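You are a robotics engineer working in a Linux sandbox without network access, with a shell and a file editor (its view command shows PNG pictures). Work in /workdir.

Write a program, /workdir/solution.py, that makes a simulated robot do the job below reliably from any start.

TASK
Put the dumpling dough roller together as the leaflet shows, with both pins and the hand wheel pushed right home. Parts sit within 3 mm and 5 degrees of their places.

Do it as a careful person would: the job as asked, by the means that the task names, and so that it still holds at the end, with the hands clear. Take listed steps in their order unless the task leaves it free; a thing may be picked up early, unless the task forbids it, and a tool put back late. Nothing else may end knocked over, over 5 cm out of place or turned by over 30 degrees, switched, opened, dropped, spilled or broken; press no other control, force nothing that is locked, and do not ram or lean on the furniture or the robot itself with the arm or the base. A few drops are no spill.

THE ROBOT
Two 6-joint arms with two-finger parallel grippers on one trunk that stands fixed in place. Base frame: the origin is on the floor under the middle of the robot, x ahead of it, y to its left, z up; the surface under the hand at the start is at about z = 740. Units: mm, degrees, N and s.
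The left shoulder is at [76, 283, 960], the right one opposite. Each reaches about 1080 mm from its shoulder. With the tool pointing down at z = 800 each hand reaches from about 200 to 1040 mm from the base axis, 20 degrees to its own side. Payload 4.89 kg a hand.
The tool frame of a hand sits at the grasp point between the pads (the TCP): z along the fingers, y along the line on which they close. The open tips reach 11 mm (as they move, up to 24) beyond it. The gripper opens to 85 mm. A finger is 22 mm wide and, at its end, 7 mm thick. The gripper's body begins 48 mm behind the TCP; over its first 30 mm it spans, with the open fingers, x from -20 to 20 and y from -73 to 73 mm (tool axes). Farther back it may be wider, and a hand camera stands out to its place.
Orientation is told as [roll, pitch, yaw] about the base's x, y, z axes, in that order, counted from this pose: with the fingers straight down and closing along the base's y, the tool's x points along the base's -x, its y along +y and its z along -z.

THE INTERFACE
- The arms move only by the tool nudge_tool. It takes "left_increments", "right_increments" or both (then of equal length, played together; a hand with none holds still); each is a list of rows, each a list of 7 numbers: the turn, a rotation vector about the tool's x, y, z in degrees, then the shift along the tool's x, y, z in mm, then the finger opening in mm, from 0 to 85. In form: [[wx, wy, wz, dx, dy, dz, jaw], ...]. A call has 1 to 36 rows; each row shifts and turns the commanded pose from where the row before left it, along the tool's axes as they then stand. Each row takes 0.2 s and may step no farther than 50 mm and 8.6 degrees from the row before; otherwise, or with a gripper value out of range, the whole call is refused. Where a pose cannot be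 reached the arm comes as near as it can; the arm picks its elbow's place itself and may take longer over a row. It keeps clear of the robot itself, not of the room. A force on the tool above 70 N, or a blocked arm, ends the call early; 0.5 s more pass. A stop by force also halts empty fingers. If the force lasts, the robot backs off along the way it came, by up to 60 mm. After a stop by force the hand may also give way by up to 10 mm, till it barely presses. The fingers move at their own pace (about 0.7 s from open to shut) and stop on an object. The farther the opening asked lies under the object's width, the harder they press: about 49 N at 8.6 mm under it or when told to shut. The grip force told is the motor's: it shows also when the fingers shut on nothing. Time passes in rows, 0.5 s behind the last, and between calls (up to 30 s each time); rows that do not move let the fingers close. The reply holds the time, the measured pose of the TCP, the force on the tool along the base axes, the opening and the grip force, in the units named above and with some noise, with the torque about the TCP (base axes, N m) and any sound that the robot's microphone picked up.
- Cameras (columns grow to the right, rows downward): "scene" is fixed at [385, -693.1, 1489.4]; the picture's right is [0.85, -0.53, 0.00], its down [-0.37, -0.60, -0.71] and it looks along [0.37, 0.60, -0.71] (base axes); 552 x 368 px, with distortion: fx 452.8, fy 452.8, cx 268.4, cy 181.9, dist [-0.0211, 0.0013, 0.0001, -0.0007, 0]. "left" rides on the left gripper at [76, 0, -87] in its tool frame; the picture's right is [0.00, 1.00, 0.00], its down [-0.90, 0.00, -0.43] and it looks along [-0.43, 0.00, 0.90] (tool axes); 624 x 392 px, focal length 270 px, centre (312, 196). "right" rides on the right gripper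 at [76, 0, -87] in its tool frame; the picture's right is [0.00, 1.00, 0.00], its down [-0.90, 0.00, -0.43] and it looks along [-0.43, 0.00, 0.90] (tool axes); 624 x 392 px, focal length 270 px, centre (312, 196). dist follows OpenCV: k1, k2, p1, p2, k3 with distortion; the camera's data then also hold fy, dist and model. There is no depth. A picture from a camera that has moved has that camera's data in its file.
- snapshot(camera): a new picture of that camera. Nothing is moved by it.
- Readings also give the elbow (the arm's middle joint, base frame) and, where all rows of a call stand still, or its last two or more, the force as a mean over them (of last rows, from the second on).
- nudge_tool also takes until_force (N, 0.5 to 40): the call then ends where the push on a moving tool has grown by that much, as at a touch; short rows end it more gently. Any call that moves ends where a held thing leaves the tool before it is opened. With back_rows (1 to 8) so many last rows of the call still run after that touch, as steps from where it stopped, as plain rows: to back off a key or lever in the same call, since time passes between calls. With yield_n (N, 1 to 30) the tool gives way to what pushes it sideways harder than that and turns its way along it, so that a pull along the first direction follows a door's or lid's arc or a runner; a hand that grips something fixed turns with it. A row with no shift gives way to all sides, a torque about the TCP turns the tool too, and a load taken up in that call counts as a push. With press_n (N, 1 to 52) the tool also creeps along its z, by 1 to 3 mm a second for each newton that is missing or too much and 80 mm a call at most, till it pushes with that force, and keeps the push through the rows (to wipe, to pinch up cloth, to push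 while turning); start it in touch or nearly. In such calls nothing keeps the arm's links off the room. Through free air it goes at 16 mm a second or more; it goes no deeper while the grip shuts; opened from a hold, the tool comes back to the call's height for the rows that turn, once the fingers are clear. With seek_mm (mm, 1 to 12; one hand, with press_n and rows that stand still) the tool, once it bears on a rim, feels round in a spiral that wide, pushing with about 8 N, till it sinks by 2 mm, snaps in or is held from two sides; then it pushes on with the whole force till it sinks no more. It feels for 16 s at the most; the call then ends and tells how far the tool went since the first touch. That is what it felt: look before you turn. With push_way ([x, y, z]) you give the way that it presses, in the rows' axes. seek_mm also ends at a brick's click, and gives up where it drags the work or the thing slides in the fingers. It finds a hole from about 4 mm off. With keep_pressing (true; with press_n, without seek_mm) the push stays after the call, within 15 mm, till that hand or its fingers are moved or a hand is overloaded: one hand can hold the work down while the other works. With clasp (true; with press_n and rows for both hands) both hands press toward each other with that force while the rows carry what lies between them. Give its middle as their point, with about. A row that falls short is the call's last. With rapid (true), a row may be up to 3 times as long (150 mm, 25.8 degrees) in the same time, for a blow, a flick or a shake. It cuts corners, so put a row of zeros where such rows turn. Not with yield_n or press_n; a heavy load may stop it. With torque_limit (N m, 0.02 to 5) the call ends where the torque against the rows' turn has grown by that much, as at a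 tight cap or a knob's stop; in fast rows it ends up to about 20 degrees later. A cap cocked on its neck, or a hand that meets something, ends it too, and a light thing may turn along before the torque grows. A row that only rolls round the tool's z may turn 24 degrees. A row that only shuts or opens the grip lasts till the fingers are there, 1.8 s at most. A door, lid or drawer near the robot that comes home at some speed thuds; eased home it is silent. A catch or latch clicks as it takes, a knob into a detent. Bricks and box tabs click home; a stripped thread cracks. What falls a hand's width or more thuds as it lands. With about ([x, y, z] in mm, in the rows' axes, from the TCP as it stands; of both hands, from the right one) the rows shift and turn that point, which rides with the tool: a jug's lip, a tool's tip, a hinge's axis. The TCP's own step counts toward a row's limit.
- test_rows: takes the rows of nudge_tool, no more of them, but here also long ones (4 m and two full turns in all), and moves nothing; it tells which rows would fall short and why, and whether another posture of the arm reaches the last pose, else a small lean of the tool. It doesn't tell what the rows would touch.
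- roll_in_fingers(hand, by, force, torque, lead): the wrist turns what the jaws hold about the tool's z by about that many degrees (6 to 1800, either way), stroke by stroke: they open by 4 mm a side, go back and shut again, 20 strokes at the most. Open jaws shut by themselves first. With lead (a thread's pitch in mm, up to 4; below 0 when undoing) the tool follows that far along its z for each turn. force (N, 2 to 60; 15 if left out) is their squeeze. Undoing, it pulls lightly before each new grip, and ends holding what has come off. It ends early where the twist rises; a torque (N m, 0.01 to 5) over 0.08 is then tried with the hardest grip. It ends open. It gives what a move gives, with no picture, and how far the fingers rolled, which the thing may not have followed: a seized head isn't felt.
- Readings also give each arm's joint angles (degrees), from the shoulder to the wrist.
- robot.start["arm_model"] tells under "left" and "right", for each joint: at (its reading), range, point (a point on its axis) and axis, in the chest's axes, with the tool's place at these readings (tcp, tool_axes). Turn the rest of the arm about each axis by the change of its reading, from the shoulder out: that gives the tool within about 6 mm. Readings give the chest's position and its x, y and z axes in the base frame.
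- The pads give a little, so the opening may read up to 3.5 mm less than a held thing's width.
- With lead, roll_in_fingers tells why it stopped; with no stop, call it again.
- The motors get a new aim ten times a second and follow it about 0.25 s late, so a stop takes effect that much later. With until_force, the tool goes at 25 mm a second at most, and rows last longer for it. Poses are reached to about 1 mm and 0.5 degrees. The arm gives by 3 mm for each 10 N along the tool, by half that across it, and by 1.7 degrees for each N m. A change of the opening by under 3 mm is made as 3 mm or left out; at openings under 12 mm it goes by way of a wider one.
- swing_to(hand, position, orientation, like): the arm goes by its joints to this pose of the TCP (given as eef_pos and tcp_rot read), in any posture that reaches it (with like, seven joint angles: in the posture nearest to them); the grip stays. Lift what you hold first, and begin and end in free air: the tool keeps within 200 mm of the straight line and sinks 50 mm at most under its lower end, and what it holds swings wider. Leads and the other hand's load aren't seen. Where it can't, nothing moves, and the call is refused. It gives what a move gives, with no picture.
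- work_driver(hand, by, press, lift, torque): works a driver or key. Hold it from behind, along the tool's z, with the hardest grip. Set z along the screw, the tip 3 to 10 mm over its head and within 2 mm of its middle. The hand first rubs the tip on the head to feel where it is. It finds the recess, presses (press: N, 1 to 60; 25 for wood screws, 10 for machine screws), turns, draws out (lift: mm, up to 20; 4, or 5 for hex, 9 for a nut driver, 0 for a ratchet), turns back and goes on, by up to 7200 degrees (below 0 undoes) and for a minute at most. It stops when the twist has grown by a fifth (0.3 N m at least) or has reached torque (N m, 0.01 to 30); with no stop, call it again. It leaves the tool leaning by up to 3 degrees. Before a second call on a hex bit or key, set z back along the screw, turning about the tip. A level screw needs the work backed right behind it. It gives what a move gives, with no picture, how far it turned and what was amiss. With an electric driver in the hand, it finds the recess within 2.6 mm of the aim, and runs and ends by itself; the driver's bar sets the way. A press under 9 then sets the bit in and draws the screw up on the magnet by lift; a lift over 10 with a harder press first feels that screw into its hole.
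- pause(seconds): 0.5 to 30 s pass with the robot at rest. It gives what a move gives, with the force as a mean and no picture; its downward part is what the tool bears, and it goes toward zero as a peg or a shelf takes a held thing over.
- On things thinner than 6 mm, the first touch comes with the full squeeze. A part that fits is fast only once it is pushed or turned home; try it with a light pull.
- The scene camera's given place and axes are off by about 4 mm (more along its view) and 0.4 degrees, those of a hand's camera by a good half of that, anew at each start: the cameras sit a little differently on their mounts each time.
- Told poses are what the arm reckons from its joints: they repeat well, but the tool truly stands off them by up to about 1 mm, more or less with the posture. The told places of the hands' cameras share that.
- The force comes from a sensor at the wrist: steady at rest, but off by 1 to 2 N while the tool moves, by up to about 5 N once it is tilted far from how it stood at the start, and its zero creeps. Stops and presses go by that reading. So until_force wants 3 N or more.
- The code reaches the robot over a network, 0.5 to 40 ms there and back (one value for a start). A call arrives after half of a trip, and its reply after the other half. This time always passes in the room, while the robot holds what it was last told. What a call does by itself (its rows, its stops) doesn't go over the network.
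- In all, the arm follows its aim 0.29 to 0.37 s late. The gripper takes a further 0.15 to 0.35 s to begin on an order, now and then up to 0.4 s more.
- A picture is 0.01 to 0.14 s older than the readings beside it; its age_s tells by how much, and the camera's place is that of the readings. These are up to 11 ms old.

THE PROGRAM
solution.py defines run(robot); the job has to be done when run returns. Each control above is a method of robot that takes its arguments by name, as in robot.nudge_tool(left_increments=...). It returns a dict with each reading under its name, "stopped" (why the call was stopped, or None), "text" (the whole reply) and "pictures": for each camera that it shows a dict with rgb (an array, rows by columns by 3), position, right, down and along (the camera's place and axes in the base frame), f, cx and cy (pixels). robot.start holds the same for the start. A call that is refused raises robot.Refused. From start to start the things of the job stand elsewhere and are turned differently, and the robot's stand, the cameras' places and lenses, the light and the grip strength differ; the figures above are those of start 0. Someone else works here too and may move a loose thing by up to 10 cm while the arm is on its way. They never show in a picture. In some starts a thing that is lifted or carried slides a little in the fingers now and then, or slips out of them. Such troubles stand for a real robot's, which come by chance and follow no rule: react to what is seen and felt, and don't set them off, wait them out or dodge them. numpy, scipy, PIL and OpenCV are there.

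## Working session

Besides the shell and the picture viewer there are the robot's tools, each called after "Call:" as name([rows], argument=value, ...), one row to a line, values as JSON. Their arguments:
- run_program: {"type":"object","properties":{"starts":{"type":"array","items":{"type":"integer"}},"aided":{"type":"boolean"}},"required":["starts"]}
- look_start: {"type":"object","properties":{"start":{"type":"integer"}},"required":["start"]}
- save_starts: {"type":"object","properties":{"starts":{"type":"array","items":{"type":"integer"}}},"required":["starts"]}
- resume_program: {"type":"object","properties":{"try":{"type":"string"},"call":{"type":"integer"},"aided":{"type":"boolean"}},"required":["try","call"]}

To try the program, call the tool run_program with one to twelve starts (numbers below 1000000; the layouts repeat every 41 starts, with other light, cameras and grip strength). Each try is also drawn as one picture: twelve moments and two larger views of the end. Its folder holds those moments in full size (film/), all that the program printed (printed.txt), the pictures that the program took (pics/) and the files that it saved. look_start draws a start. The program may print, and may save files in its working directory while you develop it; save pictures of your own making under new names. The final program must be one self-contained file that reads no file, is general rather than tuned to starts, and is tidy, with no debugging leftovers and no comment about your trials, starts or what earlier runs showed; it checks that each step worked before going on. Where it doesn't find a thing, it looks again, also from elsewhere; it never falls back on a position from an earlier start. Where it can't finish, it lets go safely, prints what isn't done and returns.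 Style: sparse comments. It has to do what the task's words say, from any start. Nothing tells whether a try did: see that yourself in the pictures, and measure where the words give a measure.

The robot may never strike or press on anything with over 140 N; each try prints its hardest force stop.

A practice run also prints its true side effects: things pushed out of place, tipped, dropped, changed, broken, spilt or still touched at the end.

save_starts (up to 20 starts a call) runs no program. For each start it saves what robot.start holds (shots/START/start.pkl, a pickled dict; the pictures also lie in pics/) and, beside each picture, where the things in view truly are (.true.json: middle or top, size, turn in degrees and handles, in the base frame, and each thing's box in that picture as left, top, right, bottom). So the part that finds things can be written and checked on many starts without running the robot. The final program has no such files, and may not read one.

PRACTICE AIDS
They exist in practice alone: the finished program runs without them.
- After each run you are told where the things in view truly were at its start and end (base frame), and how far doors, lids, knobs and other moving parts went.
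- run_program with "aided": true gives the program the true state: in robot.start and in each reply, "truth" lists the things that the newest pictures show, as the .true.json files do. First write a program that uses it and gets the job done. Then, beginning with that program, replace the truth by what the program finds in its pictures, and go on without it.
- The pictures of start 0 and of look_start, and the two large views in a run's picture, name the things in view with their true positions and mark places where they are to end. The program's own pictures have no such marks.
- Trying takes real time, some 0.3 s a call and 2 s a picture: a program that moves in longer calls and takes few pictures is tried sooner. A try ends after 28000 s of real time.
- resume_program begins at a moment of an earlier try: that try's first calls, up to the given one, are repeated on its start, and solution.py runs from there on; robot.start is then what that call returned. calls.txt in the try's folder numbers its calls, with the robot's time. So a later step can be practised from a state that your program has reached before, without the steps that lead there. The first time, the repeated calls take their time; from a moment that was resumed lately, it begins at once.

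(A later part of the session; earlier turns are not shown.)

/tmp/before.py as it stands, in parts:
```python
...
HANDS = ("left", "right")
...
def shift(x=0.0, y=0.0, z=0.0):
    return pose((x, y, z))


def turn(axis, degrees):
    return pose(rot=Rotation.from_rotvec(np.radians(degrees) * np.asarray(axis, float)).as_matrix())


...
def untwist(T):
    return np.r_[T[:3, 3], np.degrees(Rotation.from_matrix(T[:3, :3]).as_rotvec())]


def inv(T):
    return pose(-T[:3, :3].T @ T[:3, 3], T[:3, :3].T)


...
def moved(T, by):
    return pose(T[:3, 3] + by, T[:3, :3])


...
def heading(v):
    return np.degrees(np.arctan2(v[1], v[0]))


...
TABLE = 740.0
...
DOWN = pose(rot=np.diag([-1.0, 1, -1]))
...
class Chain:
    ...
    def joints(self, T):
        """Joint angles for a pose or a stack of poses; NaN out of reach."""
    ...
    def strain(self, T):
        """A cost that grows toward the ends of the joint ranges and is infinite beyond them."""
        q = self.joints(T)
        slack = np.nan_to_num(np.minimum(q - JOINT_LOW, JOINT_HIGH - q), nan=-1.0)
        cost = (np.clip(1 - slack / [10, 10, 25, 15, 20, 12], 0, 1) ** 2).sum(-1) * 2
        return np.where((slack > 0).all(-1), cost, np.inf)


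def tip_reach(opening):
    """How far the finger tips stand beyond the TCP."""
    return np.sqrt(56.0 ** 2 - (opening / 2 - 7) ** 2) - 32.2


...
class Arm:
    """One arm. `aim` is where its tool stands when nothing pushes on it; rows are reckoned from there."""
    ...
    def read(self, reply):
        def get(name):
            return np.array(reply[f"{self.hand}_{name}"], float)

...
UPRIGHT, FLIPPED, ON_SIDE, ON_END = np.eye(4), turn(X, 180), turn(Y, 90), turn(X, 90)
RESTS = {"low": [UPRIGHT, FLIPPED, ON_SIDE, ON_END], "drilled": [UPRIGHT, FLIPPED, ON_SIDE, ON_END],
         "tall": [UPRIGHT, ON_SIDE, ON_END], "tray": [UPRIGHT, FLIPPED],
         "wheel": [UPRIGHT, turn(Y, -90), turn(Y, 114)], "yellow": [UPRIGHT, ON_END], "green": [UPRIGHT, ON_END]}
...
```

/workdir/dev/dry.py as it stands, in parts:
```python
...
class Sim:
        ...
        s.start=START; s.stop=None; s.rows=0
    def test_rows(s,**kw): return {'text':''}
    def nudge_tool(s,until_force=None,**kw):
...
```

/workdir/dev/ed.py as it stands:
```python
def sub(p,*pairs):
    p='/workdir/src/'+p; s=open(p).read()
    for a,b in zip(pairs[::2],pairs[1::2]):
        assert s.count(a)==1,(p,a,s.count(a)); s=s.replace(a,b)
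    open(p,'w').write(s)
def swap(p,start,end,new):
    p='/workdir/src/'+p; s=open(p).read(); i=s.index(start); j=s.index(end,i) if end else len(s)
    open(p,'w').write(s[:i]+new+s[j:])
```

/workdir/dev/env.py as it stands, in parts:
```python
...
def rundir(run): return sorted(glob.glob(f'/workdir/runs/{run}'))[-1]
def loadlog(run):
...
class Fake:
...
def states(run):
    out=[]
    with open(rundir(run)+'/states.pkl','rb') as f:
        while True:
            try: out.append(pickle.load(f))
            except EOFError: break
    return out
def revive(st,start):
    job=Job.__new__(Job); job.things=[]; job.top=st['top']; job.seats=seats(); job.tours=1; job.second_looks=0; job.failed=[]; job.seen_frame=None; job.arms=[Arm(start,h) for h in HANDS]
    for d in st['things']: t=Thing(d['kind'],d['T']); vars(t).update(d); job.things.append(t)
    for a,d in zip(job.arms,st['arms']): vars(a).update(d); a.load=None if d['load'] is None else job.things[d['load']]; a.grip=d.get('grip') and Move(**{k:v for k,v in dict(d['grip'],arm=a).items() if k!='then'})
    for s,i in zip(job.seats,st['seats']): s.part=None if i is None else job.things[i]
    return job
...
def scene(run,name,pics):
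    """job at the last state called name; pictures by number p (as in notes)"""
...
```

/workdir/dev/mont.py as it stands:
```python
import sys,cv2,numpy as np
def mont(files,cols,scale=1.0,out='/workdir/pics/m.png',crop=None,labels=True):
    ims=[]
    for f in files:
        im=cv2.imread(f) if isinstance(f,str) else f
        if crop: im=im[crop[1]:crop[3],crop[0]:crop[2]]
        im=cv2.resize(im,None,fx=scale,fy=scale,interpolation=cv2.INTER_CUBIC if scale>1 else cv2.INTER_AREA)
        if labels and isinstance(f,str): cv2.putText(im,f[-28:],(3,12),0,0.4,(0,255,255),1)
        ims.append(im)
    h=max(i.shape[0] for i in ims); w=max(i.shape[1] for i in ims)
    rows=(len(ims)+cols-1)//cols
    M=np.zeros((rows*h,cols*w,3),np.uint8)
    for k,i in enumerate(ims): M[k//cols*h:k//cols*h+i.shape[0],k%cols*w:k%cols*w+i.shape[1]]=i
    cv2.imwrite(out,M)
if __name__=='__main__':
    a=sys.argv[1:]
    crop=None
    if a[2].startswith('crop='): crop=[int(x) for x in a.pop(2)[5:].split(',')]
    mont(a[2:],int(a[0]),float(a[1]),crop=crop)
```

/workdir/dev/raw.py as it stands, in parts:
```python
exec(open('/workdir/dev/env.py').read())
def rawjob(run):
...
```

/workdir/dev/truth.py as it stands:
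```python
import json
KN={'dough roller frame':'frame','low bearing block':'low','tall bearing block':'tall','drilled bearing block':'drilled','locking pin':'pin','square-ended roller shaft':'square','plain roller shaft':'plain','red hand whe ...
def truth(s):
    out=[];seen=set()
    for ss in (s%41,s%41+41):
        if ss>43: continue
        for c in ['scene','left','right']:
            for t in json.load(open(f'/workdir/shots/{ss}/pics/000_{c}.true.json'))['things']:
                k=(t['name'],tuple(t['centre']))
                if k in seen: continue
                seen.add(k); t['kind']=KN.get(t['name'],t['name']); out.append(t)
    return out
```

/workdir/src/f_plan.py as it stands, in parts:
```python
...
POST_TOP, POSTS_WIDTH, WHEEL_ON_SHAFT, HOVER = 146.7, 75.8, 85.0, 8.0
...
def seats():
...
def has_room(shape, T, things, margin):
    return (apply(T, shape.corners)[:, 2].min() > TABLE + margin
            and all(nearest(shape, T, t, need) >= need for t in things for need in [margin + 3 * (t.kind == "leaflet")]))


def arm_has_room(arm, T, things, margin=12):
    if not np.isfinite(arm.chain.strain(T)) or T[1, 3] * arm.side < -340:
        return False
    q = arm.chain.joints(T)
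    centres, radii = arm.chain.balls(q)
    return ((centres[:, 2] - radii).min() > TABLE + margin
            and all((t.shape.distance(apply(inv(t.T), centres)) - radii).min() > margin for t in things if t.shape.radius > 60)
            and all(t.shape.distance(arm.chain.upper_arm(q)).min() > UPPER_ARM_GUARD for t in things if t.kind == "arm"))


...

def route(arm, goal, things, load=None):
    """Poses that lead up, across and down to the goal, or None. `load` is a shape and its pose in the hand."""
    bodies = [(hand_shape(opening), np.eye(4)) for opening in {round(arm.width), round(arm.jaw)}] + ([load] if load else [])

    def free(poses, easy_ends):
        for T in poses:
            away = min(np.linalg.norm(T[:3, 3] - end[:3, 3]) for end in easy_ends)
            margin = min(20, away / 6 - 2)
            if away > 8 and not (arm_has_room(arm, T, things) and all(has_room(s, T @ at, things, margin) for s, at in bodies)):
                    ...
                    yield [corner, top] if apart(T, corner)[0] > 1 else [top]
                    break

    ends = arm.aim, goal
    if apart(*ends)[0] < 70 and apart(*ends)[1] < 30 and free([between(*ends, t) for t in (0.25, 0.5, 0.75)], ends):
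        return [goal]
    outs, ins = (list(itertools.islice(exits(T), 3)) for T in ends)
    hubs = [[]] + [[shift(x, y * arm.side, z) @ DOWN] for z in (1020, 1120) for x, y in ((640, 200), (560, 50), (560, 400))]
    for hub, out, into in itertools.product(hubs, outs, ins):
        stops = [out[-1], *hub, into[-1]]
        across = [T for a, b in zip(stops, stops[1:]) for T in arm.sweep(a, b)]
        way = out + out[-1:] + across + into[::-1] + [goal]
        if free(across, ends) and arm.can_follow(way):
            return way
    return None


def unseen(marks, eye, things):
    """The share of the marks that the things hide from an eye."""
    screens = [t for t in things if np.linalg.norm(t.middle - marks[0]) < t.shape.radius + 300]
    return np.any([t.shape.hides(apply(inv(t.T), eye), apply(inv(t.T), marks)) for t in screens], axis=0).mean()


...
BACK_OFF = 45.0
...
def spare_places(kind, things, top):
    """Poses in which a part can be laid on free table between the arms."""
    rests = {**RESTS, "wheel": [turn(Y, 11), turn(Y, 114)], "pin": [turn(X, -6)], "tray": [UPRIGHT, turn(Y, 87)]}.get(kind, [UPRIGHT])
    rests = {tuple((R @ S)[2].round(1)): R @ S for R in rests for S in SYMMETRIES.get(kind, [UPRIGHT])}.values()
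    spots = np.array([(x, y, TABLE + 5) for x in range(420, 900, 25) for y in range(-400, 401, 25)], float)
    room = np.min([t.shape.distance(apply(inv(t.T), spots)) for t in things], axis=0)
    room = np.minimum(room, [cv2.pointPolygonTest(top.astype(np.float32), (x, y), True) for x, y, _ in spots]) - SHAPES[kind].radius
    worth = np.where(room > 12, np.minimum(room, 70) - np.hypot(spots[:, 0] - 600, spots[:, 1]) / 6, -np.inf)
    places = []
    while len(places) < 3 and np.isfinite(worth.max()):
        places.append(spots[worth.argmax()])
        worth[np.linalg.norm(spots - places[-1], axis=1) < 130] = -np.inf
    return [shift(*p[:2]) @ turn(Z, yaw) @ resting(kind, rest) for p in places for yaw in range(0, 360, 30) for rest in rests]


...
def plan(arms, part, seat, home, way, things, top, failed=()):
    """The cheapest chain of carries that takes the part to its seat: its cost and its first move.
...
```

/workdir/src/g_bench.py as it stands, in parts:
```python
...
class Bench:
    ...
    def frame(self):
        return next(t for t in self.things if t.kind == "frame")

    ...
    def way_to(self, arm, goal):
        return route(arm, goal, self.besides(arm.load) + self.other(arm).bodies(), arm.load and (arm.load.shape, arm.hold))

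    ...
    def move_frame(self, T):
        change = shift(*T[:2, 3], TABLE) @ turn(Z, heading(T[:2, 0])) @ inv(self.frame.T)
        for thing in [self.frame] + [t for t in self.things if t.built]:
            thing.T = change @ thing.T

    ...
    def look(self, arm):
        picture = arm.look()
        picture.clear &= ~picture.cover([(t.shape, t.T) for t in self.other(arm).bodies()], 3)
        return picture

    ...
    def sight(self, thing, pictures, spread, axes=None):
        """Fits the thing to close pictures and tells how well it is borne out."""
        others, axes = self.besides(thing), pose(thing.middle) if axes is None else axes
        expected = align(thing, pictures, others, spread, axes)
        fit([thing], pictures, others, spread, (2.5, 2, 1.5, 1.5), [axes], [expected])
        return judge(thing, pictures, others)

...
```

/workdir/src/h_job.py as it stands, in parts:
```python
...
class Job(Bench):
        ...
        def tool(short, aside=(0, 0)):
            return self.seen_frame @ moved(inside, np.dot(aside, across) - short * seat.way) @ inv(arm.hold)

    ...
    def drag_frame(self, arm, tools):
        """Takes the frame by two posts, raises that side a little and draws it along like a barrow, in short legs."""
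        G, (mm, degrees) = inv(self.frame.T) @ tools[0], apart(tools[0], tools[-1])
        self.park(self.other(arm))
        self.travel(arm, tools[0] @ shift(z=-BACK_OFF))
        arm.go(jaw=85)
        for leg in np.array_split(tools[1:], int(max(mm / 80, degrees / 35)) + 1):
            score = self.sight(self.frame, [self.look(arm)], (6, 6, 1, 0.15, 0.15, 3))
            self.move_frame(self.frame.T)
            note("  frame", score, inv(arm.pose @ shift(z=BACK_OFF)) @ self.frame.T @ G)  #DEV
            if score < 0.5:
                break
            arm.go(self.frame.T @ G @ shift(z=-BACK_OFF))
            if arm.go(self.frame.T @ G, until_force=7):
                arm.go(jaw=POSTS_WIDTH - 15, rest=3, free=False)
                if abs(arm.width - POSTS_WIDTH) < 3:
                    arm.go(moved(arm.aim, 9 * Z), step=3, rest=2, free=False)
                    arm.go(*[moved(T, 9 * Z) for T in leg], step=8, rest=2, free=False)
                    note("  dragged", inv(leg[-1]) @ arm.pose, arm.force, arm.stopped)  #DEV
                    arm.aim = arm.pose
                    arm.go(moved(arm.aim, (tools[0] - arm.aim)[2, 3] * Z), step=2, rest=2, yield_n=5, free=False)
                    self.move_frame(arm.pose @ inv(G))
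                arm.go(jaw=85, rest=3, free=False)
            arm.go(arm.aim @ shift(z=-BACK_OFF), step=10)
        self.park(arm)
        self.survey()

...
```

```bash
cd /workdir; for d in runs/0[23]*_start*; do [ -f $d/notes.txt ] && grep -q "  frame " $d/notes.txt && { echo $d; grep -E "awkward|options|  frame |dragged|again frame" $d/notes.txt | cut -c1-230; }; done | tail -90
```

```text
c383 p118 t955   frame 0.83 [-0.3 0.1 0.7 0.0 -0.0 -0.1] [0.2 0.0 0.0] part 0.46 [-0.1 -0.1 -0.2 0.4 0.0 0.4]
c394 p121 t981   frame 0.85 0.68 [-0.3 -0.2 0.6 -0.0 -0.0 -0.1] [0.0 -0.2 0.1] [0.7 -0.1 0.6] part 0.64 0.92 [-0.0 0.0 1.1 -0.0 1.0 -0.1]
c399 p123 t985   frame 0.84 0.68 [-0.2 -0.3 0.6 -0.0 -0.1 -0.1] [0.1 -0.2 0.3] [0.7 0.2 1.0] part 0.63 0.92 [0.3 0.0 -0.2 0.0 -0.3 -0.0]
c404 p125 t989   frame 0.84 0.69 [-0.3 -0.1 0.6 -0.0 -0.0 -0.1] [0.0 -0.2 0.2] [0.6 0.2 0.7] part 0.63 0.91 [0.0 0.0 0.0 0.1 0.0 -0.1]
c409 p127 t994   frame 0.86 0.68 [-0.5 -0.2 0.5 -0.1 -0.0 -0.1] [0.1 -0.2 0.2] [0.6 -0.1 0.4] part 0.69 0.92 [-0.3 -0.0 -0.1 -0.1 -0.1 -0.1]
c414 p129 t998   frame 0.86 0.69 [-0.3 -0.4 0.6 -0.1 -0.1 -0.1] [0.0 -0.2 0.2] [0.7 -0.1 0.9] part 0.70 0.92 [-0.0 0.0 -0.0 -0.1 0.0 -0.1]
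c420 p131 t1008   frame 0.83 0.76 [0.2 -0.3 0.3 -0.1 -0.1 -0.1] [-0.0 0.1 0.4] [0.9 0.1 0.2] part 0.86 0.88 [-0.2 0.1 0.5 0.1 0.1 -0.0]
c432 p134 t1046   frame 0.80 0.82 [-0.1 0.1 0.5 -0.0 -0.0 -0.0] [0.2 -0.1 0.2] [-0.4 0.4 -0.5] part 0.83 0.91 [0.1 -0.0 1.4 0.0 -0.7 0.0]
c437 p136 t1050   frame 0.81 0.82 [-0.4 -0.2 0.4 -0.0 0.0 0.0] [0.1 -0.1 0.3] [-0.4 0.2 -0.8] part 0.85 0.91 [-0.6 0.0 0.2 -0.0 0.0 0.1]
c442 p138 t1054   frame 0.82 0.82 [-0.2 0.0 0.2 -0.0 0.0 0.0] [-0.1 -0.1 0.2] [-0.3 0.1 -0.6] part 0.84 0.90 [0.0 0.0 -0.1 0.1 0.1 0.0]
c447 p140 t1058   frame 0.79 0.82 [-0.1 0.0 0.2 -0.0 0.0 -0.0] [-0.1 -0.2 0.2] [-0.5 -0.1 -0.7] part 0.82 0.91 [-0.1 0.0 -0.0 0.1 -0.0 0.1]
c453 p142 t1069   frame 0.80 0.87 [-0.5 -0.2 0.6 -0.0 0.0 0.0] [-0.1 -0.1 0.2] [-0.0 0.1 1.0] part 0.89 0.77 [0.1 -0.0 1.0 -0.3 0.0 0.2]
c465 p145 t1106   frame 0.89 0.87 [-0.7 -0.1 0.5 0.0 -0.0 -0.1] [0.1 -0.3 0.3] [-0.1 0.5 0.0] part 0.73 0.71 [-1.4 -0.0 -0.6 0.0 1.1 0.1]
c468 p147 t1108   frame 0.89 0.87 [-0.7 -0.1 0.5 -0.0 -0.0 -0.1] [0.2 -0.3 0.3] [-0.1 0.5 0.1] part 0.74 0.70 [-1.0 -0.0 0.1 0.0 0.7 0.1]
c474 p149 t1115   frame 0.85 0.89 [-0.8 -0.3 0.6 0.0 0.0 -0.1] [0.2 -0.3 -0.0] [-0.2 0.5 -0.3] part 0.79 0.62 [7.9 0.2 -0.1 -3.1 -0.2 -0.3]
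c474 p149 t1115   frame 0.84 0.89 [-0.6 -0.4 0.5 0.0 0.0 -0.1] [0.1 -0.3 0.0] [-0.2 0.5 -0.3] part 0.79 0.62 [4.1 0.2 -0.1 -3.0 -0.2 -0.3]
c474 p149 t1115   frame 0.84 0.89 [-0.5 -0.3 0.6 0.0 -0.0 -0.1] [-0.0 -0.2 -0.0] [-0.3 0.5 -0.2] part 0.79 0.62 [0.4 0.2 -0.1 -2.9 -0.2 -0.3]
c485 p151 t1150   frame 0.56 0.76 [-0.3 0.1 0.6 0.0 -0.0 -0.1] [-0.0 -0.2 -0.1] [0.1 0.3 2.0] part 0.81 0.73 [-2.3 -0.2 -0.1 -1.9 0.0 0.5]
runs/022_start11
c34 p16 t65 awkward [0.6 5.8 0.4 0.0 0.0 0.4 0.0 22.5]
c34 p16 t65   options 1.66 [734.6 -56.7 -79.0] 2.66 [734.6 -116.7 -79.0] 3.66 [734.6 -56.7 -109.0] 4.66 [674.6 -56.7 -79.0]
c37 p17 t99   frame 0.87 [1.4 -0.4 -0.5 0.0 0.2 0.2]
c42 p17 t110   dragged [-3.8 1.1 -5.3 -0.2 0.1 -0.7] [7.9 -5.3 -14.1] None
c46 p18 t115   frame 0.37 [-11.0 0.7 3.3 0.1 1.2 -5.2]
c80 p34 t182   again frame 0.73 0.90 5.91 6.02
c80 p34 t182 awkward [0.6 1.8 0.3 0.0 0.0 0.3 0.0 0.1]
runs/026_start28
c38 p16 t67 awkward [0.6 0.0 0.0 40.0 0.0 0.0 0.0 23.1]
c38 p16 t67   options 63.70 [738.0 -6.9 -92.8] 50.41 [678.0 -6.9 -92.8] 52.18 [738.0 -66.9 -92.8] 52.39 [718.0 -26.9 -122.8]
c44 p17 t108   frame 0.85 [-0.0 -0.3 0.0 0.0 -0.1 0.1]
c49 p17 t118   dragged [2.1 3.9 -5.3 -0.6 -0.2 -1.8] [10.8 2.0 -18.6] False
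c53 p18 t124   frame 0.89 [3.7 2.2 1.2 1.0 -0.6 -3.4]
c58 p18 t135   dragged [2.2 4.0 -6.6 -0.6 -0.1 -1.5] [8.5 5.6 -11.8] False
c99 p34 t210   again frame 0.75 0.63 11.35 11.58
c99 p34 t210 awkward [0.6 0.0 0.0 4.3 0.0 0.0 0.0 23.1]
c99 p34 t210   options 28.02 [695.6 0.9 -80.1] 14.75 [635.6 0.9 -80.1] 15.74 [695.6 -19.1 -110.1] 17.32 [695.6 -59.1 -80.1]
c105 p35 t251   frame 0.82 [1.5 -1.0 -0.3 0.2 -0.1 -2.9]
c110 p35 t261   dragged [2.1 3.8 -7.1 -0.7 -0.2 -1.0] [7.9 7.0 -9.9] False
c151 p51 t334   again frame 0.75 0.44 12.68 11.01
c151 p51 t334 awkward [0.6 0.0 0.0 2.4 0.0 0.0 0.0 23.1]
c151 p51 t334   options 11.84 [654.7 15.8 -92.1] 12.84 [594.7 -4.2 -77.1] 13.84 [654.7 -4.2 -122.1] 14.91 [654.7 -44.2 -77.1]
c157 p52 t374   frame 0.85 [-0.5 0.5 -0.5 -0.2 -0.0 0.1]
c162 p52 t386   dragged [0.6 1.9 -3.3 0.0 0.0 -2.1] [4.0 -0.8 -19.6] False
runs/026_start44
c38 p16 t66 awkward [0.6 0.0 1.3 0.0 0.0 0.0 0.0 23.5]
c38 p16 t66   options 25.43 [729.1 -52.7 -82.0] 11.96 [729.1 -52.7 -112.0] 13.03 [669.1 -52.7 -82.0] 13.96 [629.1 -12.7 -82.0]
c44 p17 t107   frame 0.90 [0.6 0.8 -0.4 0.1 0.0 0.0]
c49 p17 t118   dragged [0.4 2.5 -3.4 0.1 0.1 -2.0] [6.6 -0.5 -21.1] False
c53 p18 t124   frame 0.90 [1.7 0.3 1.5 0.1 0.1 -2.9]
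c58 p18 t135   dragged [1.3 1.7 -5.1 -0.3 -0.1 -2.3] [4.5 0.7 -16.0] False
c99 p34 t209   again frame 0.70 0.90 6.32 7.15
c99 p34 t209 awkward [0.6 0.0 1.3 0.0 0.0 0.0 0.0 9.6]
c99 p34 t209   options 11.54 [740.4 -54.5 -102.4] 12.10 [680.4 -54.5 -102.4] 13.10 [720.4 -54.5 -132.4] 14.10 [640.4 -14.5 -102.4]
runs/026_start46
c38 p16 t65 awkward [0.6 0.3 0.1 0.0 1.5 0.4 0.0 23.1]
c38 p16 t65   options 11.50 [739.5 -11.8 -107.5] 11.98 [739.5 -11.8 -137.5] 27.26 [739.5 -11.8 -77.5] 14.65 [739.5 48.2 -107.5]
c42 p17 t101   frame 0.86 [-0.8 -1.2 0.8 -0.1 -0.1 0.1]
c47 p17 t111   dragged [-2.9 5.4 -5.1 -0.3 -0.2 2.1] [7.9 -8.5 -15.9] False
c51 p18 t117   frame 0.86 [-3.5 1.9 2.1 1.5 1.7 3.2]
c56 p18 t127   dragged [-2.9 5.1 -5.7 -0.5 -0.1 1.4] [6.1 -9.8 -13.1] False
c97 p34 t201   again frame 0.67 0.73 14.72 11.39
c97 p34 t201 awkward [0.6 0.1 0.0 0.0 1.5 0.0 0.0 9.3]
c97 p34 t201   options 11.53 [737.2 -9.2 -120.1] 12.01 [737.2 -9.2 -150.1] 27.29 [737.2 -9.2 -90.1] 14.30 [677.2 -9.2 -120.1]
runs/026_start52
c38 p16 t68 awkward [0.6 5.8 0.4 0.0 0.3 0.4 0.0 40.0]
c38 p16 t68   options 3.18 [734.2 -56.9 -78.9] 4.18 [734.2 -116.9 -78.9] 5.18 [734.2 -56.9 -108.9] 6.18 [674.2 -56.9 -78.9]
c42 p17 t103   frame 0.86 [-0.1 -0.2 -0.6 0.1 -0.3 0.1]
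c47 p17 t114   dragged [-3.6 0.6 -5.4 -0.2 0.2 -0.4] [6.8 -5.2 -17.2] False
c51 p18 t120   frame 0.35 [-10.6 2.1 3.1 0.1 1.2 -2.2]
c89 p34 t190   again frame 0.80 0.91 7.89 9.62
c89 p34 t190 awkward [0.6 1.7 0.3 0.0 0.2 0.2 0.0 1.4]
runs/028_start24
c37 p16 t66 awkward [0.6 0.0 0.0 40.0 0.2 0.0 0.0 4.6]
c37 p16 t66   options 2.11 [671.6 67.3 84.7] 3.11 [671.6 67.3 -80.3] 4.11 [611.6 67.3 84.7] 9.76 [611.6 67.3 -80.3]
c43 p17 t106   frame 0.78 [0.4 -0.0 1.1 -0.3 -0.1 -0.1]
c48 p17 t117   dragged [-0.6 -0.8 -2.8 -0.1 0.1 1.8] [4.3 -2.5 -16.6] False
c52 p18 t122   frame 0.87 [1.3 0.2 3.4 -0.1 -0.0 4.2]
c57 p18 t134   dragged [1.1 -0.9 -4.7 0.2 0.1 1.5] [-1.1 -2.5 -13.0] False
c61 p19 t139   frame 0.38 [3.1 -1.9 3.8 -0.3 -0.2 4.7]
c99 p35 t208   again frame 0.79 0.87 5.01 6.18
c99 p35 t208 awkward [0.6 0.0 0.0 0.0 0.2 0.0 0.0 1.8]
runs/036_start103
c38 p16 t67 awkward [0.6 1.6 0.7 0.0 0.2 0.0 0.1 22.3]
c38 p16 t67   options 4.27 [727.7 -52.4 77.8] 6.48 [727.7 -52.4 107.8] 6.66 [667.7 -12.4 92.8] 7.59 [727.7 -32.4 137.8]
c44 p17 t109   frame 0.84 [-0.9 1.6 0.3 -0.3 -0.1 -0.2]
c49 p17 t120   dragged [-4.5 -1.0 -5.4 0.2 -0.3 0.8] [7.5 6.3 -17.0] False
c53 p18 t126   frame 0.51 [-7.1 -1.7 3.2 -0.6 1.7 5.0]
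c58 p18 t137   dragged [-5.3 -10.8 -17.5 1.2 0.3 5.8] [-0.5 0.2 -0.2] stopped in row 11 (left hand): the held thing left the tool; the commanded pose is now the measured one
c99 p34 t214   again frame 0.77 0.20 5.47 3.15
c99 p34 t214 awkward [0.6 1.5 0.7 0.0 0.2 0.0 0.0 2.9]
```

```bash
cd /workdir; grep -n "^def search" -A48 src/e_see.py; sed -n 436,470p src/e_see.py
```

```text
162:def search(thing, pictures, others, spread, axes=None):
163-    """Tries many small moves of the thing at once and takes the one that suits edges and colour best."""
164-    axes = pose(thing.middle) if axes is None else axes
165-    steps, tables, levers = np.arange(-24.0, 25), [], []
166-    for picture in pictures:
167-        seen = picture.edges(thing, others, 250)
168-        if seen is not None:
169-            pts, uv, normal, rim = seen
170-            pitch = np.clip(170 / np.linalg.norm(thing.middle - picture.T[:3, 3]), 0.7, 1.2)
171-            strength, square = picture.contrast(uv, normal, steps * pitch)
172-            tables.append(ramp(strength, 3, 16) * square + rim[:, None] * picture.border(uv, normal, steps * pitch, COLOURS[thing.kind]))
173-            levers.append(picture.leverage(pts, normal, axes) * spread / pitch)
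174-    if not tables:
175-        return
176-    table, lever = np.vstack(tables), np.vstack(levers).astype(np.float32)
177-    table[:, [0, -1]] = 0
178-    rng, rows = np.random.default_rng(0), np.arange(len(table)) * len(steps)
179-    moves = np.vstack([np.zeros(6), rng.normal(size=(400, 6))])
180-    for blur, width in ((2.0, 0.45), (1.5, 0.3), (1.0, 0.2), (0.7, 0.12), (0.5, 0.07), (0.4, 0)):
181-        cells = np.clip(moves.astype(np.float32) @ lever.T + 24.5, 0, 48).astype(np.int32) + rows
182-        merit = ndimage.gaussian_filter1d(table, blur, axis=1).ravel()[cells].mean(1) - 0.002 * (moves ** 2).sum(1)
183-        moves = moves[np.argsort(-merit)[:12]]
184-        moves = np.vstack([moves, np.repeat(moves, 20, axis=0) + width * rng.normal(size=(240, 6))])
185-    thing.T = axes @ twist(moves[0] * spread) @ inv(axes) @ thing.T
186-
187-
188-def fit(things, pictures, others=(), spread=FREE, reaches=(3, 2.5, 2, 2), axes=None, expected=None, slack=None, calibrate=False):
189-    """Moves the things until their edges match the pictures.
190-
191-    `spread` is how far each may be from its `expected` pose (mm, degrees) in its `axes`, and `reaches` are the search
192-    widths in pixels. `slack` frees each picture's pose by so many mm, `calibrate` the cameras on their mounts too.
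193-    """
194-    arms = list(dict.fromkeys(p.arm for p in pictures)) if calibrate else []
195-    loose = pictures if slack is not None else []
196-    pivots = axes or [pose(t.middle) for t in things]
197-    starts = [inv(pivot) @ T for pivot, T in zip(pivots, expected or [t.T for t in things])]
198-    spreads = [*np.broadcast_to(spread, (len(things), 6)), *[(3, 3, 5, 0.3, 0.3, 0.3)] * len(arms),
199-               *np.outer(np.broadcast_to(slack or 0, len(loose)), (1, 1, 1, 0.125, 0.125, 0.125))]
200-    stiff = 1 / np.concatenate(spreads) ** 2
201-    state = np.array([untwist(inv(pivot) @ t.T @ inv(start)) for pivot, t, start in zip(pivots, things, starts)]
202-                     + [untwist(a.mount) for a in arms] + [untwist(p.error) for p in loose])
203-    for reach in reaches:
204-        H, g = np.diag(stiff), -stiff * state.ravel()
205-        for (i, thing), (j, picture) in itertools.product(enumerate(things), enumerate(pictures)):
206-            seen = picture.edges(thing, [t for t in (*things, *others) if t is not thing])
207-            if seen is None:
208-                continue
209-            pts, uv, normal, _ = seen
210-            off, sure = picture.offsets(uv, normal, reach)
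    odd = thing.kind in ("low", "drilled", "tray") and thing.T[2, 2] < -0.7 or thing.kind in BLOCKS and abs(thing.T[2, 1]) > 0.7
    thing.score = judge(thing, views, others) - 0.025 * max(abs(room) - 2, 0) - 0.1 * odd
    return thing.score


def look_alikes(thing):
    """Other kinds and poses that the thing's pictures could be mistaken for."""
    kind, T = thing.kind, thing.T
    if kind in ("square", "plain"):
        return [(k, T @ shift(x) @ turn(Z, a) @ turn(X, roll)) for k, roll in (("plain", 0), ("square", 0), ("square", 45))
                for a in (0, 180) for x in (-40, -30, -15, 0, 15, 30, 40)]
    if kind == "pin":
        return [(kind, T @ shift(y=y) @ turn(Z, a)) for y, a in ((-7, 0), (7, 0), (26, 180), (0, 180))]
    if kind == "wheel":
        return [(kind, T @ shift(x=1.5) @ turn(Z, a) @ shift(x=-1.5) @ turn(X, roll)) for a in (0, 180) for roll in range(0, 360, 30)]
    if kind in BLOCKS:
        bottom = apply(T, thing.shape.corners)[:, 2].min()
        yaw = heading(T[:2, 1] if abs(T[2, 1]) < 0.7 else T[:2, 2]) - 90
        base = shift(*T[:2, 3]) @ turn(Z, yaw)
        flat = [(k, base @ turn(Z, a) @ resting(k, rest, bottom)) for k in BLOCKS for rest in RESTS[k]
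                for a in ((0, 90, 180, 270) if rest is ON_SIDE and abs(T[2, 0]) > 0.7 else (0,))]
        return [(kind, T @ turn(X, 180))] + [(kind, pose(thing.middle) @ turn(base[:3, :3] @ axis, a) @ pose(-thing.middle) @ T)
                                             for axis in (X, Y) for a in (-14, 14)] + flat
    nudges = [shift(6), shift(-6), shift(y=6), shift(y=-6), turn(Z, 4), turn(Z, -4)]
    return [(kind, T @ nudge) for nudge in nudges + [turn(Z, 180)] * (kind == "frame")]


def polish(thing, pictures, others, kinds):
    """The best of a thing and its look-alikes of the given kinds."""
    others = [t for t in others if t is not thing]
    views = best_views(thing, pictures, others, 5)
    tries = [Thing(kind, T) for kind, T in look_alikes(thing) if kind in kinds]
    tries = sorted(tries, key=lambda t: -judge(t, views, others))[:8]
    for other in tries:
        settle(other, pictures, others, 1 + (thing.shape.radius > 110))
```

```bash
cd /workdir; cat > /tmp/t64.py <<'E'
exec(open('/workdir/dev/env.py').read())
import re
def relook(job,picture):
    T,fits=job.frame.T,[]
    for dx,dy in ((0,0),(-9,0),(9,0),(0,-9),(0,9)):
        job.frame.T=T@shift(dx,dy)
        fits.append((job.sight(job.frame,[picture],(6,6,1,.15,.15,3)),job.frame.T))
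    job.frame.T=T
    return fits
for run,p in (('036_start103',18),('026_start52',18),('028_start24',19),('026_start46',18),('026_start28',18),('022_start11',18)):
  try:
    L=loadlog(run); S=states(run); st=S[0]; job=revive(st,Fake(L[0][2]))
    _,(P,)=scene(run,0,[p]); P.arm=job.arms[HANDS.index(P.arm.hand)]
    line=[l for l in open(rundir(run)+'/notes.txt') if f' p{p} ' in l and '  frame ' in l][0]; print(run,line.strip())
    # expected frame pose from hand pose and G
    best=None
    holds=[shift(x,0,124)@turn(Y,tilt)@turn(Z,flip)@DOWN@shift(z=-tip_reach(POSTS_WIDTH)) for x in (-56.2,56.2) for tilt in (0,-15,15,-30,30) for flip in (0,180)]
    Fs=[P.tool@shift(z=BACK_OFF)@inv(G) for G in holds]
    Fs=[shift(*F[:2,3],TABLE)@turn(Z,heading(F[:2,0])) for F in Fs if F[2,2]>.995]
    for F in Fs:
        job.frame.T=F; t=time.time(); fits=relook(job,P)
        print('   ',untwist(F)[[0,1,5]].round(),[(round(s,2),*untwist(inv(F)@T)[[0,1,5]].round().astype(int).tolist()) for s,T in fits],round(time.time()-t,1))
  except Exception as e: print(run,repr(e))
E
timeout 550 python3 /tmp/t64.py
```

```text
036_start103 c53 p18 t126   frame 0.51 [-7.1 -1.7 3.2 -0.6 1.7 5.0]
    [773. -39.  55.] [(0.52, 3, -5, -5), (0.51, 2, -5, -5), (0.51, 3, -5, -5), (0.87, 2, -10, -11), (0.43, 3, -2, -1)] 0.2
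    [ 708. -131. -125.] [(0.02, -4, -7, -7), (-0.01, -4, -3, -4), (0.01, 3, -4, -1), (0.05, -4, -10, -10), (0.03, 3, 4, 5)] 0.2
    [ 708. -131.   55.] [(0.03, -1, 6, -3), (0.03, -3, 3, 0), (0.03, 4, 1, -2), (0.03, -8, -1, 2), (0.07, 4, 10, -9)] 0.2
    [ 773.  -39. -125.] [(0.39, -3, 5, -5), (0.34, -3, 2, -2), (0.38, -2, 5, -5), (0.34, -1, 1, -2), (0.69, -2, 10, -11)] 0.2
026_start52 c51 p18 t120   frame 0.35 [-10.6 2.1 3.1 0.1 1.2 -2.2]
    [798. -80. -48.] [(0.34, 8, 4, 2), (0.37, 6, 6, 6), (0.37, 7, 7, 6), (0.31, 3, 2, 3), (0.86, 6, 12, 12)] 0.2
    [723.   4. 132.] [(0.01, 9, 3, 1), (0.04, -8, 9, 10), (-0.0, 8, 3, 2), (-0.01, 4, -2, -2), (0.02, -7, 7, 8)] 0.2
    [723.   4. -48.] [(0.07, 8, -8, 9), (0.03, -8, -4, 3), (0.07, 8, -9, 10), (0.07, 8, -10, 10), (0.02, -4, 4, -3)] 0.2
    [798. -80. 132.] [(0.32, -8, -4, 2), (0.35, -8, -7, 6), (0.3, -5, -3, 3), (0.47, -5, -16, 8), (0.31, -8, -4, 2)] 0.2
028_start24 c61 p19 t139   frame 0.38 [3.1 -1.9 3.8 -0.3 -0.2 4.7]
    [673.  66.  65.] [(0.39, -3, -6, -5), (0.4, -3, -5, -5), (0.37, -3, -6, -5), (0.89, -4, -11, -11), (0.32, -3, -3, -1)] 0.2
    [ 625.  -36. -115.] [(0.09, 2, -3, -5), (0.09, 3, -4, -5), (0.12, 8, 3, 4), (0.1, 2, -6, -7), (0.07, 9, -3, -4)] 0.2
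    [625. -36.  65.] [(0.12, -3, 4, -5), (0.11, -8, 5, -3), (0.11, -3, 2, -3), (0.12, -3, 0, -1), (0.12, -2, 5, -6)] 0.2
    [ 673.   66. -115.] [(0.32, 3, 6, -5), (0.32, 3, 6, -5), (0.35, 3, 5, -5), (0.3, 3, 3, -1), (0.69, 4, 10, -11)] 0.2
026_start46 c51 p18 t117   frame 0.86 [-3.5 1.9 2.1 1.5 1.7 3.2]
    [ 749. -137. -110.] [(0.26, -1, -4, -2), (0.25, -1, -1, 0), (0.26, -1, -3, -2), (0.26, 0, -4, -2), (0.25, 1, -1, 1)] 0.2
    [787. -31.  70.] [(0.61, 1, -2, -3), (0.61, 1, -2, -3), (0.61, 1, -2, -3), (0.61, 1, -2, -3), (0.61, 1, -2, -3)] 0.2
    [ 787.  -31. -110.] [(0.86, -1, 2, -3), (0.86, -1, 2, -3), (0.87, -1, 2, -3), (0.86, -1, 2, -3), (0.86, -1, 2, -3)] 0.2
    [ 749. -137.   70.] [(0.27, 1, 4, -3), (0.28, 1, 4, -2), (0.27, 0, 1, 1), (0.26, 0, 1, 1), (0.28, 0, 3, -2)] 0.2
026_start28 c53 p18 t124   frame 0.89 [3.7 2.2 1.2 1.0 -0.6 -3.4]
    [726. -13. -90.] [(0.89, -2, 3, 3), (0.9, -2, 3, 3), (0.89, -2, 3, 3), (0.9, -2, 3, 3), (0.89, -2, 3, 3)] 0.2
    [726.  99.  90.] [(0.16, 2, 2, 2), (0.15, 3, 3, 3), (0.15, 2, 3, 3), (0.15, 2, 2, 3), (0.15, 2, 5, 5)] 0.2
    [726.  99. -90.] [(0.18, -2, -3, 3), (0.17, -2, -2, 2), (0.18, -3, -2, 2), (0.19, -2, -5, 5), (0.18, -2, -2, 2)] 0.2
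    [726. -13.  90.] [(0.68, 2, -3, 3), (0.68, 2, -3, 3), (0.68, 2, -3, 3), (0.68, 2, -3, 3), (0.68, 2, -3, 3)] 0.2
022_start11 c46 p18 t115   frame 0.37 [-11.0 0.7 3.3 0.1 1.2 -5.2]
    [799. -80. -48.] [(0.34, 8, 3, 2), (0.35, 5, 4, 5), (0.36, 8, 5, 5), (0.35, 6, 2, 2), (0.55, 6, 13, 8)] 0.2
    [724.   4. 132.] [(0.05, -8, 10, 10), (0.04, -9, 9, 9), (0.0, 7, 1, 0), (-0.0, 7, 0, -2), (0.04, -8, 9, 9)] 0.2
    [724.   4. -48.] [(0.07, 8, -9, 9), (0.04, -7, -1, 0), (0.07, 9, -8, 8), (0.07, 8, -9, 9), (0.01, 4, 3, -4)] 0.2
    [799. -80. 132.] [(0.35, -8, -5, 5), (0.36, -9, -5, 5), (0.33, -4, -4, 5), (0.51, -6, -13, 8), (0.29, -5, -1, 2)] 0.2
```

```bash
cd /workdir; cat > /tmp/t65.py <<'E'
exec(open('/workdir/dev/env.py').read())
L=loadlog('036_start103'); S=states('036_start103'); st=[s for s in S if s['call']==391][-1]
job=revive(st,Fake(L[0][2])); seat=job.seats[-1]; seat.T=shift(WHEEL_ON_SHAFT,0,71.2)
arm=job.arms[1]; w=arm.load
for i in range(386,424):
    n,kw,rep=L[i] if i<len(L) else (0,0,0)
    if n=='test_rows': print(i,n,rep['text'][:300].replace('\n',' '))
c,m=plan(job.arms,w,seat,job.frame.T@seat.T,job.frame.T[:3,:3]@seat.way,job.things,job.top); print(c,plan.chain)
way=job.frame.T[:3,:3]@seat.way
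goal=moved(m.target,-seat.travel*way)@inv(arm.hold)
print(untwist(job.frame.T),untwist(goal),arm.chain.joints(goal),arm.chain.joints(arm.aim),arm.chain.strain(goal))
Arm.can_follow=lambda s,w:(print('can_follow asked'),True)[1]
src=open('/workdir/src/f_plan.py').read()
src=src[src.index('def route'):src.index('def unseen')].replace('    hubs =','    print("outs",len(outs),"ins",len(ins),[untwist(i[-1]) for i in ins])\n    hubs =').replace('                return False\n','                print("blocked",T[:3,3],arm.chain.joints(T).round(),arm_has_room(arm,T,things),[(t.kind) for s,at in bodies for t in things if not has_room(s,T@at,[t],margin)],margin) if V else 0\n                return False\n')
V=True; exec(src)
print(job.way_to(arm,goal))
E
timeout 550 python3 /tmp/t65.py | head -70
```

```text
392 test_rows every row is in reach
395 test_rows every row is in reach
398 test_rows every row is in reach
401 test_rows every row is in reach
404 test_rows every row is in reach
407 test_rows every row is in reach
410 test_rows every row is in reach
413 test_rows every row is in reach
416 test_rows every row is in reach
419 test_rows every row is in reach
422 test_rows every row is in reach
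1.2901234567901303 r38 r40
[766.97 -52.73 740.     0.    -0.    42.64] [826.15  60.14 862.36  57.02 130.03 -20.75] [ 33.32  68.64  33.22 109.59 129.37  77.9 ] [-18.42  49.97  66.25 123.92  52.82 -77.5 ] 0.0
blocked [817.68  54.83 906.91] [ 33.  64.  35. 107. 129.  78.] True ['square'] 5.6086433745755135
blocked [820.51  56.6  925.39] [ 33.  64.  32. 104. 129.  78.] True ['square'] 8.563393284526773
blocked [807.09  48.19 906.91] [ 33.  62.  41. 110. 129.  78.] True ['square'] 6.317221664936797
blocked [815.26  53.31 922.1 ] [ 33.  63.  35. 106. 129.  78.] True ['square'] 8.18447554614213
blocked [812.6   51.64 880.18] [ 33.  64.  39. 111. 129.  78.] True ['square'] 1.9911526288657533
blocked [811.09  50.7  917.72] [ 33.  62.  38. 108. 129.  78.] True ['square'] 7.689556150248112
blocked [815.99  53.77 880.18] [ 33.  65.  38. 111. 129.  78.] True ['square'] 1.580249739304643
blocked [813.44  52.17 914.64] [ 33.  63.  37. 108. 129.  78.] True ['square'] 7.063537496947239
blocked [809.21  49.52 873.5 ] [ 33.  64.  41. 113. 129.  78.] True ['square'] 1.8151953914697323
blocked [806.79  48.   909.38] [ 33.  61.  41. 110. 129.  78.] True ['square'] 6.71239228714553
blocked [812.03  51.29 906.91] [ 33.  63.  38. 109. 129.  78.] True ['square'] 5.92652039714843
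blocked [817.68  54.83 925.09] [ 33.  64.  34. 105. 129.  78.] True ['square'] 8.58633472917405
blocked [809.21  49.52 862.36] [ 33.  64.  42. 114. 129.  78.] True ['square'] 1.333333333333321
blocked [821.68  40.65 862.36] [ 32.  65.  40. 114. 129.  77.] True ['frame', 'square'] 1.33333333333329
blocked [806.66  64.61 862.36] [ 34.  66.  38. 111. 129.  79.] True ['square'] 1.3333333333333144
blocked [809.21  49.52 862.36] [ 33.  64.  42. 114. 129.  78.] True ['square'] 1.3333333333333175
blocked [821.68  40.65 862.36] [ 32.  65.  40. 114. 129.  77.] True ['frame', 'square'] 1.33333333333329
blocked [847.4   26.25 862.36] [ 31.  68.  36. 113. 129.  75.] True ['frame', 'frame', 'drilled'] 4.666666666666579
blocked [806.66  64.61 862.36] [ 34.  66.  38. 111. 129.  79.] True ['square'] 1.333333333333313
outs 3 ins 2 [array([826.15,  60.14, 951.45,  57.02, 130.03, -20.75]), array([826.15,  60.14, 862.36,  57.02, 130.03, -20.75])]
blocked [883.83 -88.92 939.8 ] [ 18.  59.  35. 101. 106.  31.] True ['pin'] 20
blocked [ 915.6  -287.38  960.72] [ -5.  50.  49. 106.  73. -37.] True ['leaflet'] 20
blocked [872.47 -74.49 941.84] [ 20.  58.  36. 102. 109.  37.] True ['frame', 'yellow', 'pin'] 20
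blocked [ 889.06 -178.48  906.73] [  8.  53.  49. 109.  93.   3.] True ['leaflet'] 20
blocked [866.15 -82.64 945.49] [ 19.  56.  39. 103. 109.  37.] True ['frame', 'pin'] 20
blocked [ 869.18 -105.1   886.23] [ 17.  57.  46. 110. 106.  30.] True ['pin', 'pin', 'frame'] 20
blocked [ 728.95 -142.9  1011.92] [ 16.  32.  69. 104. 102.  29.] True ['frame', 'yellow', 'drilled', 'plain', 'pin'] 20
blocked [ 729.66 -142.7   988.  ] [ 16.  33.  71. 107. 102.  29.] True ['frame', 'yellow', 'drilled', 'tall', 'plain', 'pin'] 20
blocked [ 728.95 -142.9  1011.92] [ 16.  32.  69. 104. 102.  29.] True ['frame', 'yellow', 'drilled', 'plain', 'pin'] 20
blocked [ 729.66 -142.7   988.  ] [ 16.  33.  71. 107. 102.  29.] True ['frame', 'yellow', 'drilled', 'tall', 'plain', 'pin'] 20
blocked [ 728.95 -142.9  1011.92] [ 16.  32.  69. 104. 102.  29.] True ['frame', 'yellow', 'drilled', 'plain', 'pin'] 20
blocked [ 729.66 -142.7   988.  ] [ 16.  33.  71. 107. 102.  29.] True ['frame', 'yellow', 'drilled', 'tall', 'plain', 'pin'] 20
blocked [ 749.71 -162.18 1026.68] [  4.  29.  72. 105.  73. -23.] True ['frame', 'yellow', 'pin'] 20
blocked [ 749.71 -162.18 1026.68] [  4.  29.  72. 105.  73. -23.] True ['frame', 'yellow', 'pin'] 20
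blocked [ 750.54 -193.28 1024.68] [  1.  28.  76. 107.  70. -31.] True ['frame'] 20
blocked [ 750.54 -193.28 1024.68] [  1.  28.  76. 107.  70. -31.] True ['frame'] 20
blocked [ 704.17 -178.28 1020.13] [  3.  23.  82. 108.  73. -25.] True ['frame', 'yellow', 'drilled'] 20
blocked [ 704.17 -178.28 1020.13] [  3.  23.  82. 108.  73. -25.] True ['frame', 'yellow', 'drilled'] 20
blocked [834.68 -66.8  988.36] [ 24.  53.  42. 101. 121.  60.] True ['frame', 'yellow', 'drilled', 'pin'] 20
blocked [ 811.17 -172.13  961.51] [ 16.  43.  61. 109. 115.  44.] True ['pin'] 20
blocked [834.68 -66.8  988.36] [ 24.  53.  42. 101. 121.  60.] True ['frame', 'yellow', 'drilled', 'pin'] 20
blocked [ 811.17 -172.13  961.51] [ 16.  43.  61. 109. 115.  44.] True ['pin'] 20
blocked [834.68 -66.8  988.36] [ 24.  53.  42. 101. 121.  60.] True ['frame', 'yellow', 'drilled', 'pin'] 20
blocked [ 811.17 -172.13  961.51] [ 16.  43.  61. 109. 115.  44.] True ['pin'] 20
blocked [ 783.1   -79.75 1044.57] [ 22.  43.  48.  96. 111.  46.] True ['yellow'] 20
blocked [ 761.38 -113.   1032.26] [ 19.  38.  58.  99. 106.  37.] True ['yellow'] 20
blocked [ 783.1   -79.75 1044.57] [ 22.  43.  48.  96. 111.  46.] True ['yellow'] 20
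blocked [ 761.38 -113.   1032.26] [ 19.  38.  58.  99. 106.  37.] True ['yellow'] 20
blocked [ 783.1   -79.75 1044.57] [ 22.  43.  48.  96. 111.  46.] True ['yellow'] 20
blocked [ 761.38 -113.   1032.26] [ 19.  38.  58.  99. 106.  37.] True ['yellow'] 20
blocked [ 749.59   14.52 1034.18] [ 30.  46.  46.  96. 114.  56.] True ['green'] 20
blocked [ 687.78  -10.69 1045.01] [ 27.  35.  60.  98. 104.  44.] True ['green'] 20
blocked [ 749.59   14.52 1034.18] [ 30.  46.  46.  96. 114.  56.] True ['green'] 20
blocked [ 687.78  -10.69 1045.01] [ 27.  35.  60.  98. 104.  44.] True ['green'] 20
blocked [ 749.59   14.52 1034.18] [ 30.  46.  46.  96. 114.  56.] True ['green'] 20
blocked [ 687.78  -10.69 1045.01] [ 27.  35.  60.  98. 104.  44.] True ['green'] 20
blocked [ 834.41  -59.35 1008.26] [ 25.  53.  39.  98. 122.  61.] True ['frame', 'yellow', 'pin'] 20
```

```bash
cd /workdir; cat > /tmp/e1.py <<'E'
exec(open('/workdir/dev/ed.py').read())
sub('f_plan.py',
'''    for hub, out, into in itertools.product(hubs, outs, ins):
''','''    hubs += [[moved(goal, (-back, 0, up))] for back, up in ((120, 200), (220, 280))] + [[shift(620, 150 * arm.side, 1220) @ DOWN]]
    for hub, out, into in itertools.product(hubs, outs, ins):
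''',
'''    rests = {**RESTS, "wheel": [turn(Y, 11), turn(Y, 114)], "pin": [turn(X, -6)], "tray": [UPRIGHT, turn(Y, 87)]}.get(kind, [UPRIGHT])
''','''    rests = {**RESTS, "wheel": [turn(Y, a) for a in (11, 114, -90)], "pin": [turn(X, -6)], "tray": [UPRIGHT, turn(Y, 87)]}
    rests = rests.get(kind, [UPRIGHT])
''')
sub('h_job.py',
'''            score = self.sight(self.frame, [self.look(arm)], (6, 6, 1, 0.15, 0.15, 3))
            self.move_frame(self.frame.T)
''','''            picture, fits = self.look(arm), []
            for T in [self.frame.T @ shift(G[0, 3]) @ turn(Z, swivel) @ shift(-G[0, 3]) for swivel in range(-15, 16, 5)]:
                self.frame.T = T
                fits.append((self.sight(self.frame, [picture], (6, 6, 1, 0.15, 0.15, 3)), self.frame.T))
            score, T = max(fits, key=lambda found: found[0])
            self.move_frame(T)
''','''            if score < 0.5:
                break
''','''            if score < 0.6:
                break
''')
E
python3 /tmp/e1.py; sed -i 's/^V=True/V=False/' /tmp/t65.py; time python3 /tmp/t65.py | tail -32 | cut -c1-150 | grep -v "^ *\[" | head -20
cat > /tmp/t64b.py <<'E'
exec(open('/workdir/dev/env.py').read())
for run,p,k in (('036_start103',18,0),('026_start52',18,0),('028_start24',19,0),('026_start46',18,2),('026_start28',18,0),('022_start11',18,0)):
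    L=loadlog(run); S=states(run); st=S[0]; job=revive(st,Fake(L[0][2]))
    _,(P,)=scene(run,0,[p]); P.arm=job.arms[HANDS.index(P.arm.hand)]
    holds=[shift(x,0,124)@turn(Y,tilt)@turn(Z,flip)@DOWN@shift(z=-tip_reach(POSTS_WIDTH)) for x in (-56.2,56.2) for tilt in (0,-15,15,-30,30) for flip in (0,180)]
    Fs=[(P.tool@shift(z=BACK_OFF)@inv(G),G) for G in holds]
    F,G=[(shift(*F[:2,3],TABLE)@turn(Z,heading(F[:2,0])),G) for F,G in Fs if F[2,2]>.995][k]
    fits=[]
    for T in [F @ shift(G[0, 3]) @ turn(Z, swivel) @ shift(-G[0, 3]) for swivel in range(-15, 16, 5)]:
        job.frame.T=T; fits.append((job.sight(job.frame,[P],(6,6,1,.15,.15,3)),job.frame.T))
    print(run,[(round(s,2),*untwist(inv(F)@T)[[0,1,5]].round().astype(int).tolist()) for s,T in fits])
E
python3 /tmp/t64b.py
```

```text
392 test_rows every row is in reach
395 test_rows every row is in reach
398 test_rows every row is in reach
401 test_rows every row is in reach
404 test_rows every row is in reach
407 test_rows every row is in reach
410 test_rows every row is in reach
413 test_rows every row is in reach
416 test_rows every row is in reach
419 test_rows every row is in reach
422 test_rows every row is in reach
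1.2901234567901303 r38 r40
outs 3 ins 2 [array([826.15,  60.14, 951.45,  57.02, 130.03, -20.75]), array([826.15,  60.14, 862.36,  57.02, 130.03, -20.75])]
None
036_start103 [(0.87, 2, -10, -11), (0.87, 2, -10, -11), (0.86, 2, -10, -11), (0.52, 3, -5, -5), (0.43, 3, -2, -1), (0.27, 1, 5, 7), (0.25, -5, 14, 18)]
026_start52 [(0.17, -5, -17, -23), (0.2, 3, -8, -12), (0.27, 8, 2, -1), (0.34, 8, 4, 2), (0.86, 6, 12, 12), (0.86, 6, 12, 12), (0.86, 6, 12, 12)]
028_start24 [(0.91, -4, -10, -11), (0.91, -4, -10, -11), (0.91, -4, -10, -11), (0.39, -3, -6, -5), (0.32, -3, -3, -1), (0.22, -5, 4, 8), (0.19, -12, 12, 19)]
026_start46 [(0.86, -1, 2, -3), (0.86, -1, 2, -3), (0.86, -1, 2, -3), (0.86, -1, 2, -3), (0.86, -1, 2, -3), (0.72, -1, 0, -1), (0.32, 0, -11, 8)]
026_start28 [(0.15, -3, -20, -21), (0.3, -3, -4, -6), (0.9, -2, 3, 3), (0.89, -2, 3, 3), (0.89, -2, 3, 3), (0.89, -2, 3, 3), (0.38, -3, 8, 10)]
022_start11 [(0.2, 4, -12, -20), (0.19, 5, -9, -13), (0.34, 8, 2, 2), (0.34, 8, 3, 2), (0.86, 6, 10, 11), (0.87, 6, 10, 11), (0.86, 6, 10, 11)]
real	0m4.119s
user	0m3.956s
sys	0m0.110s
```

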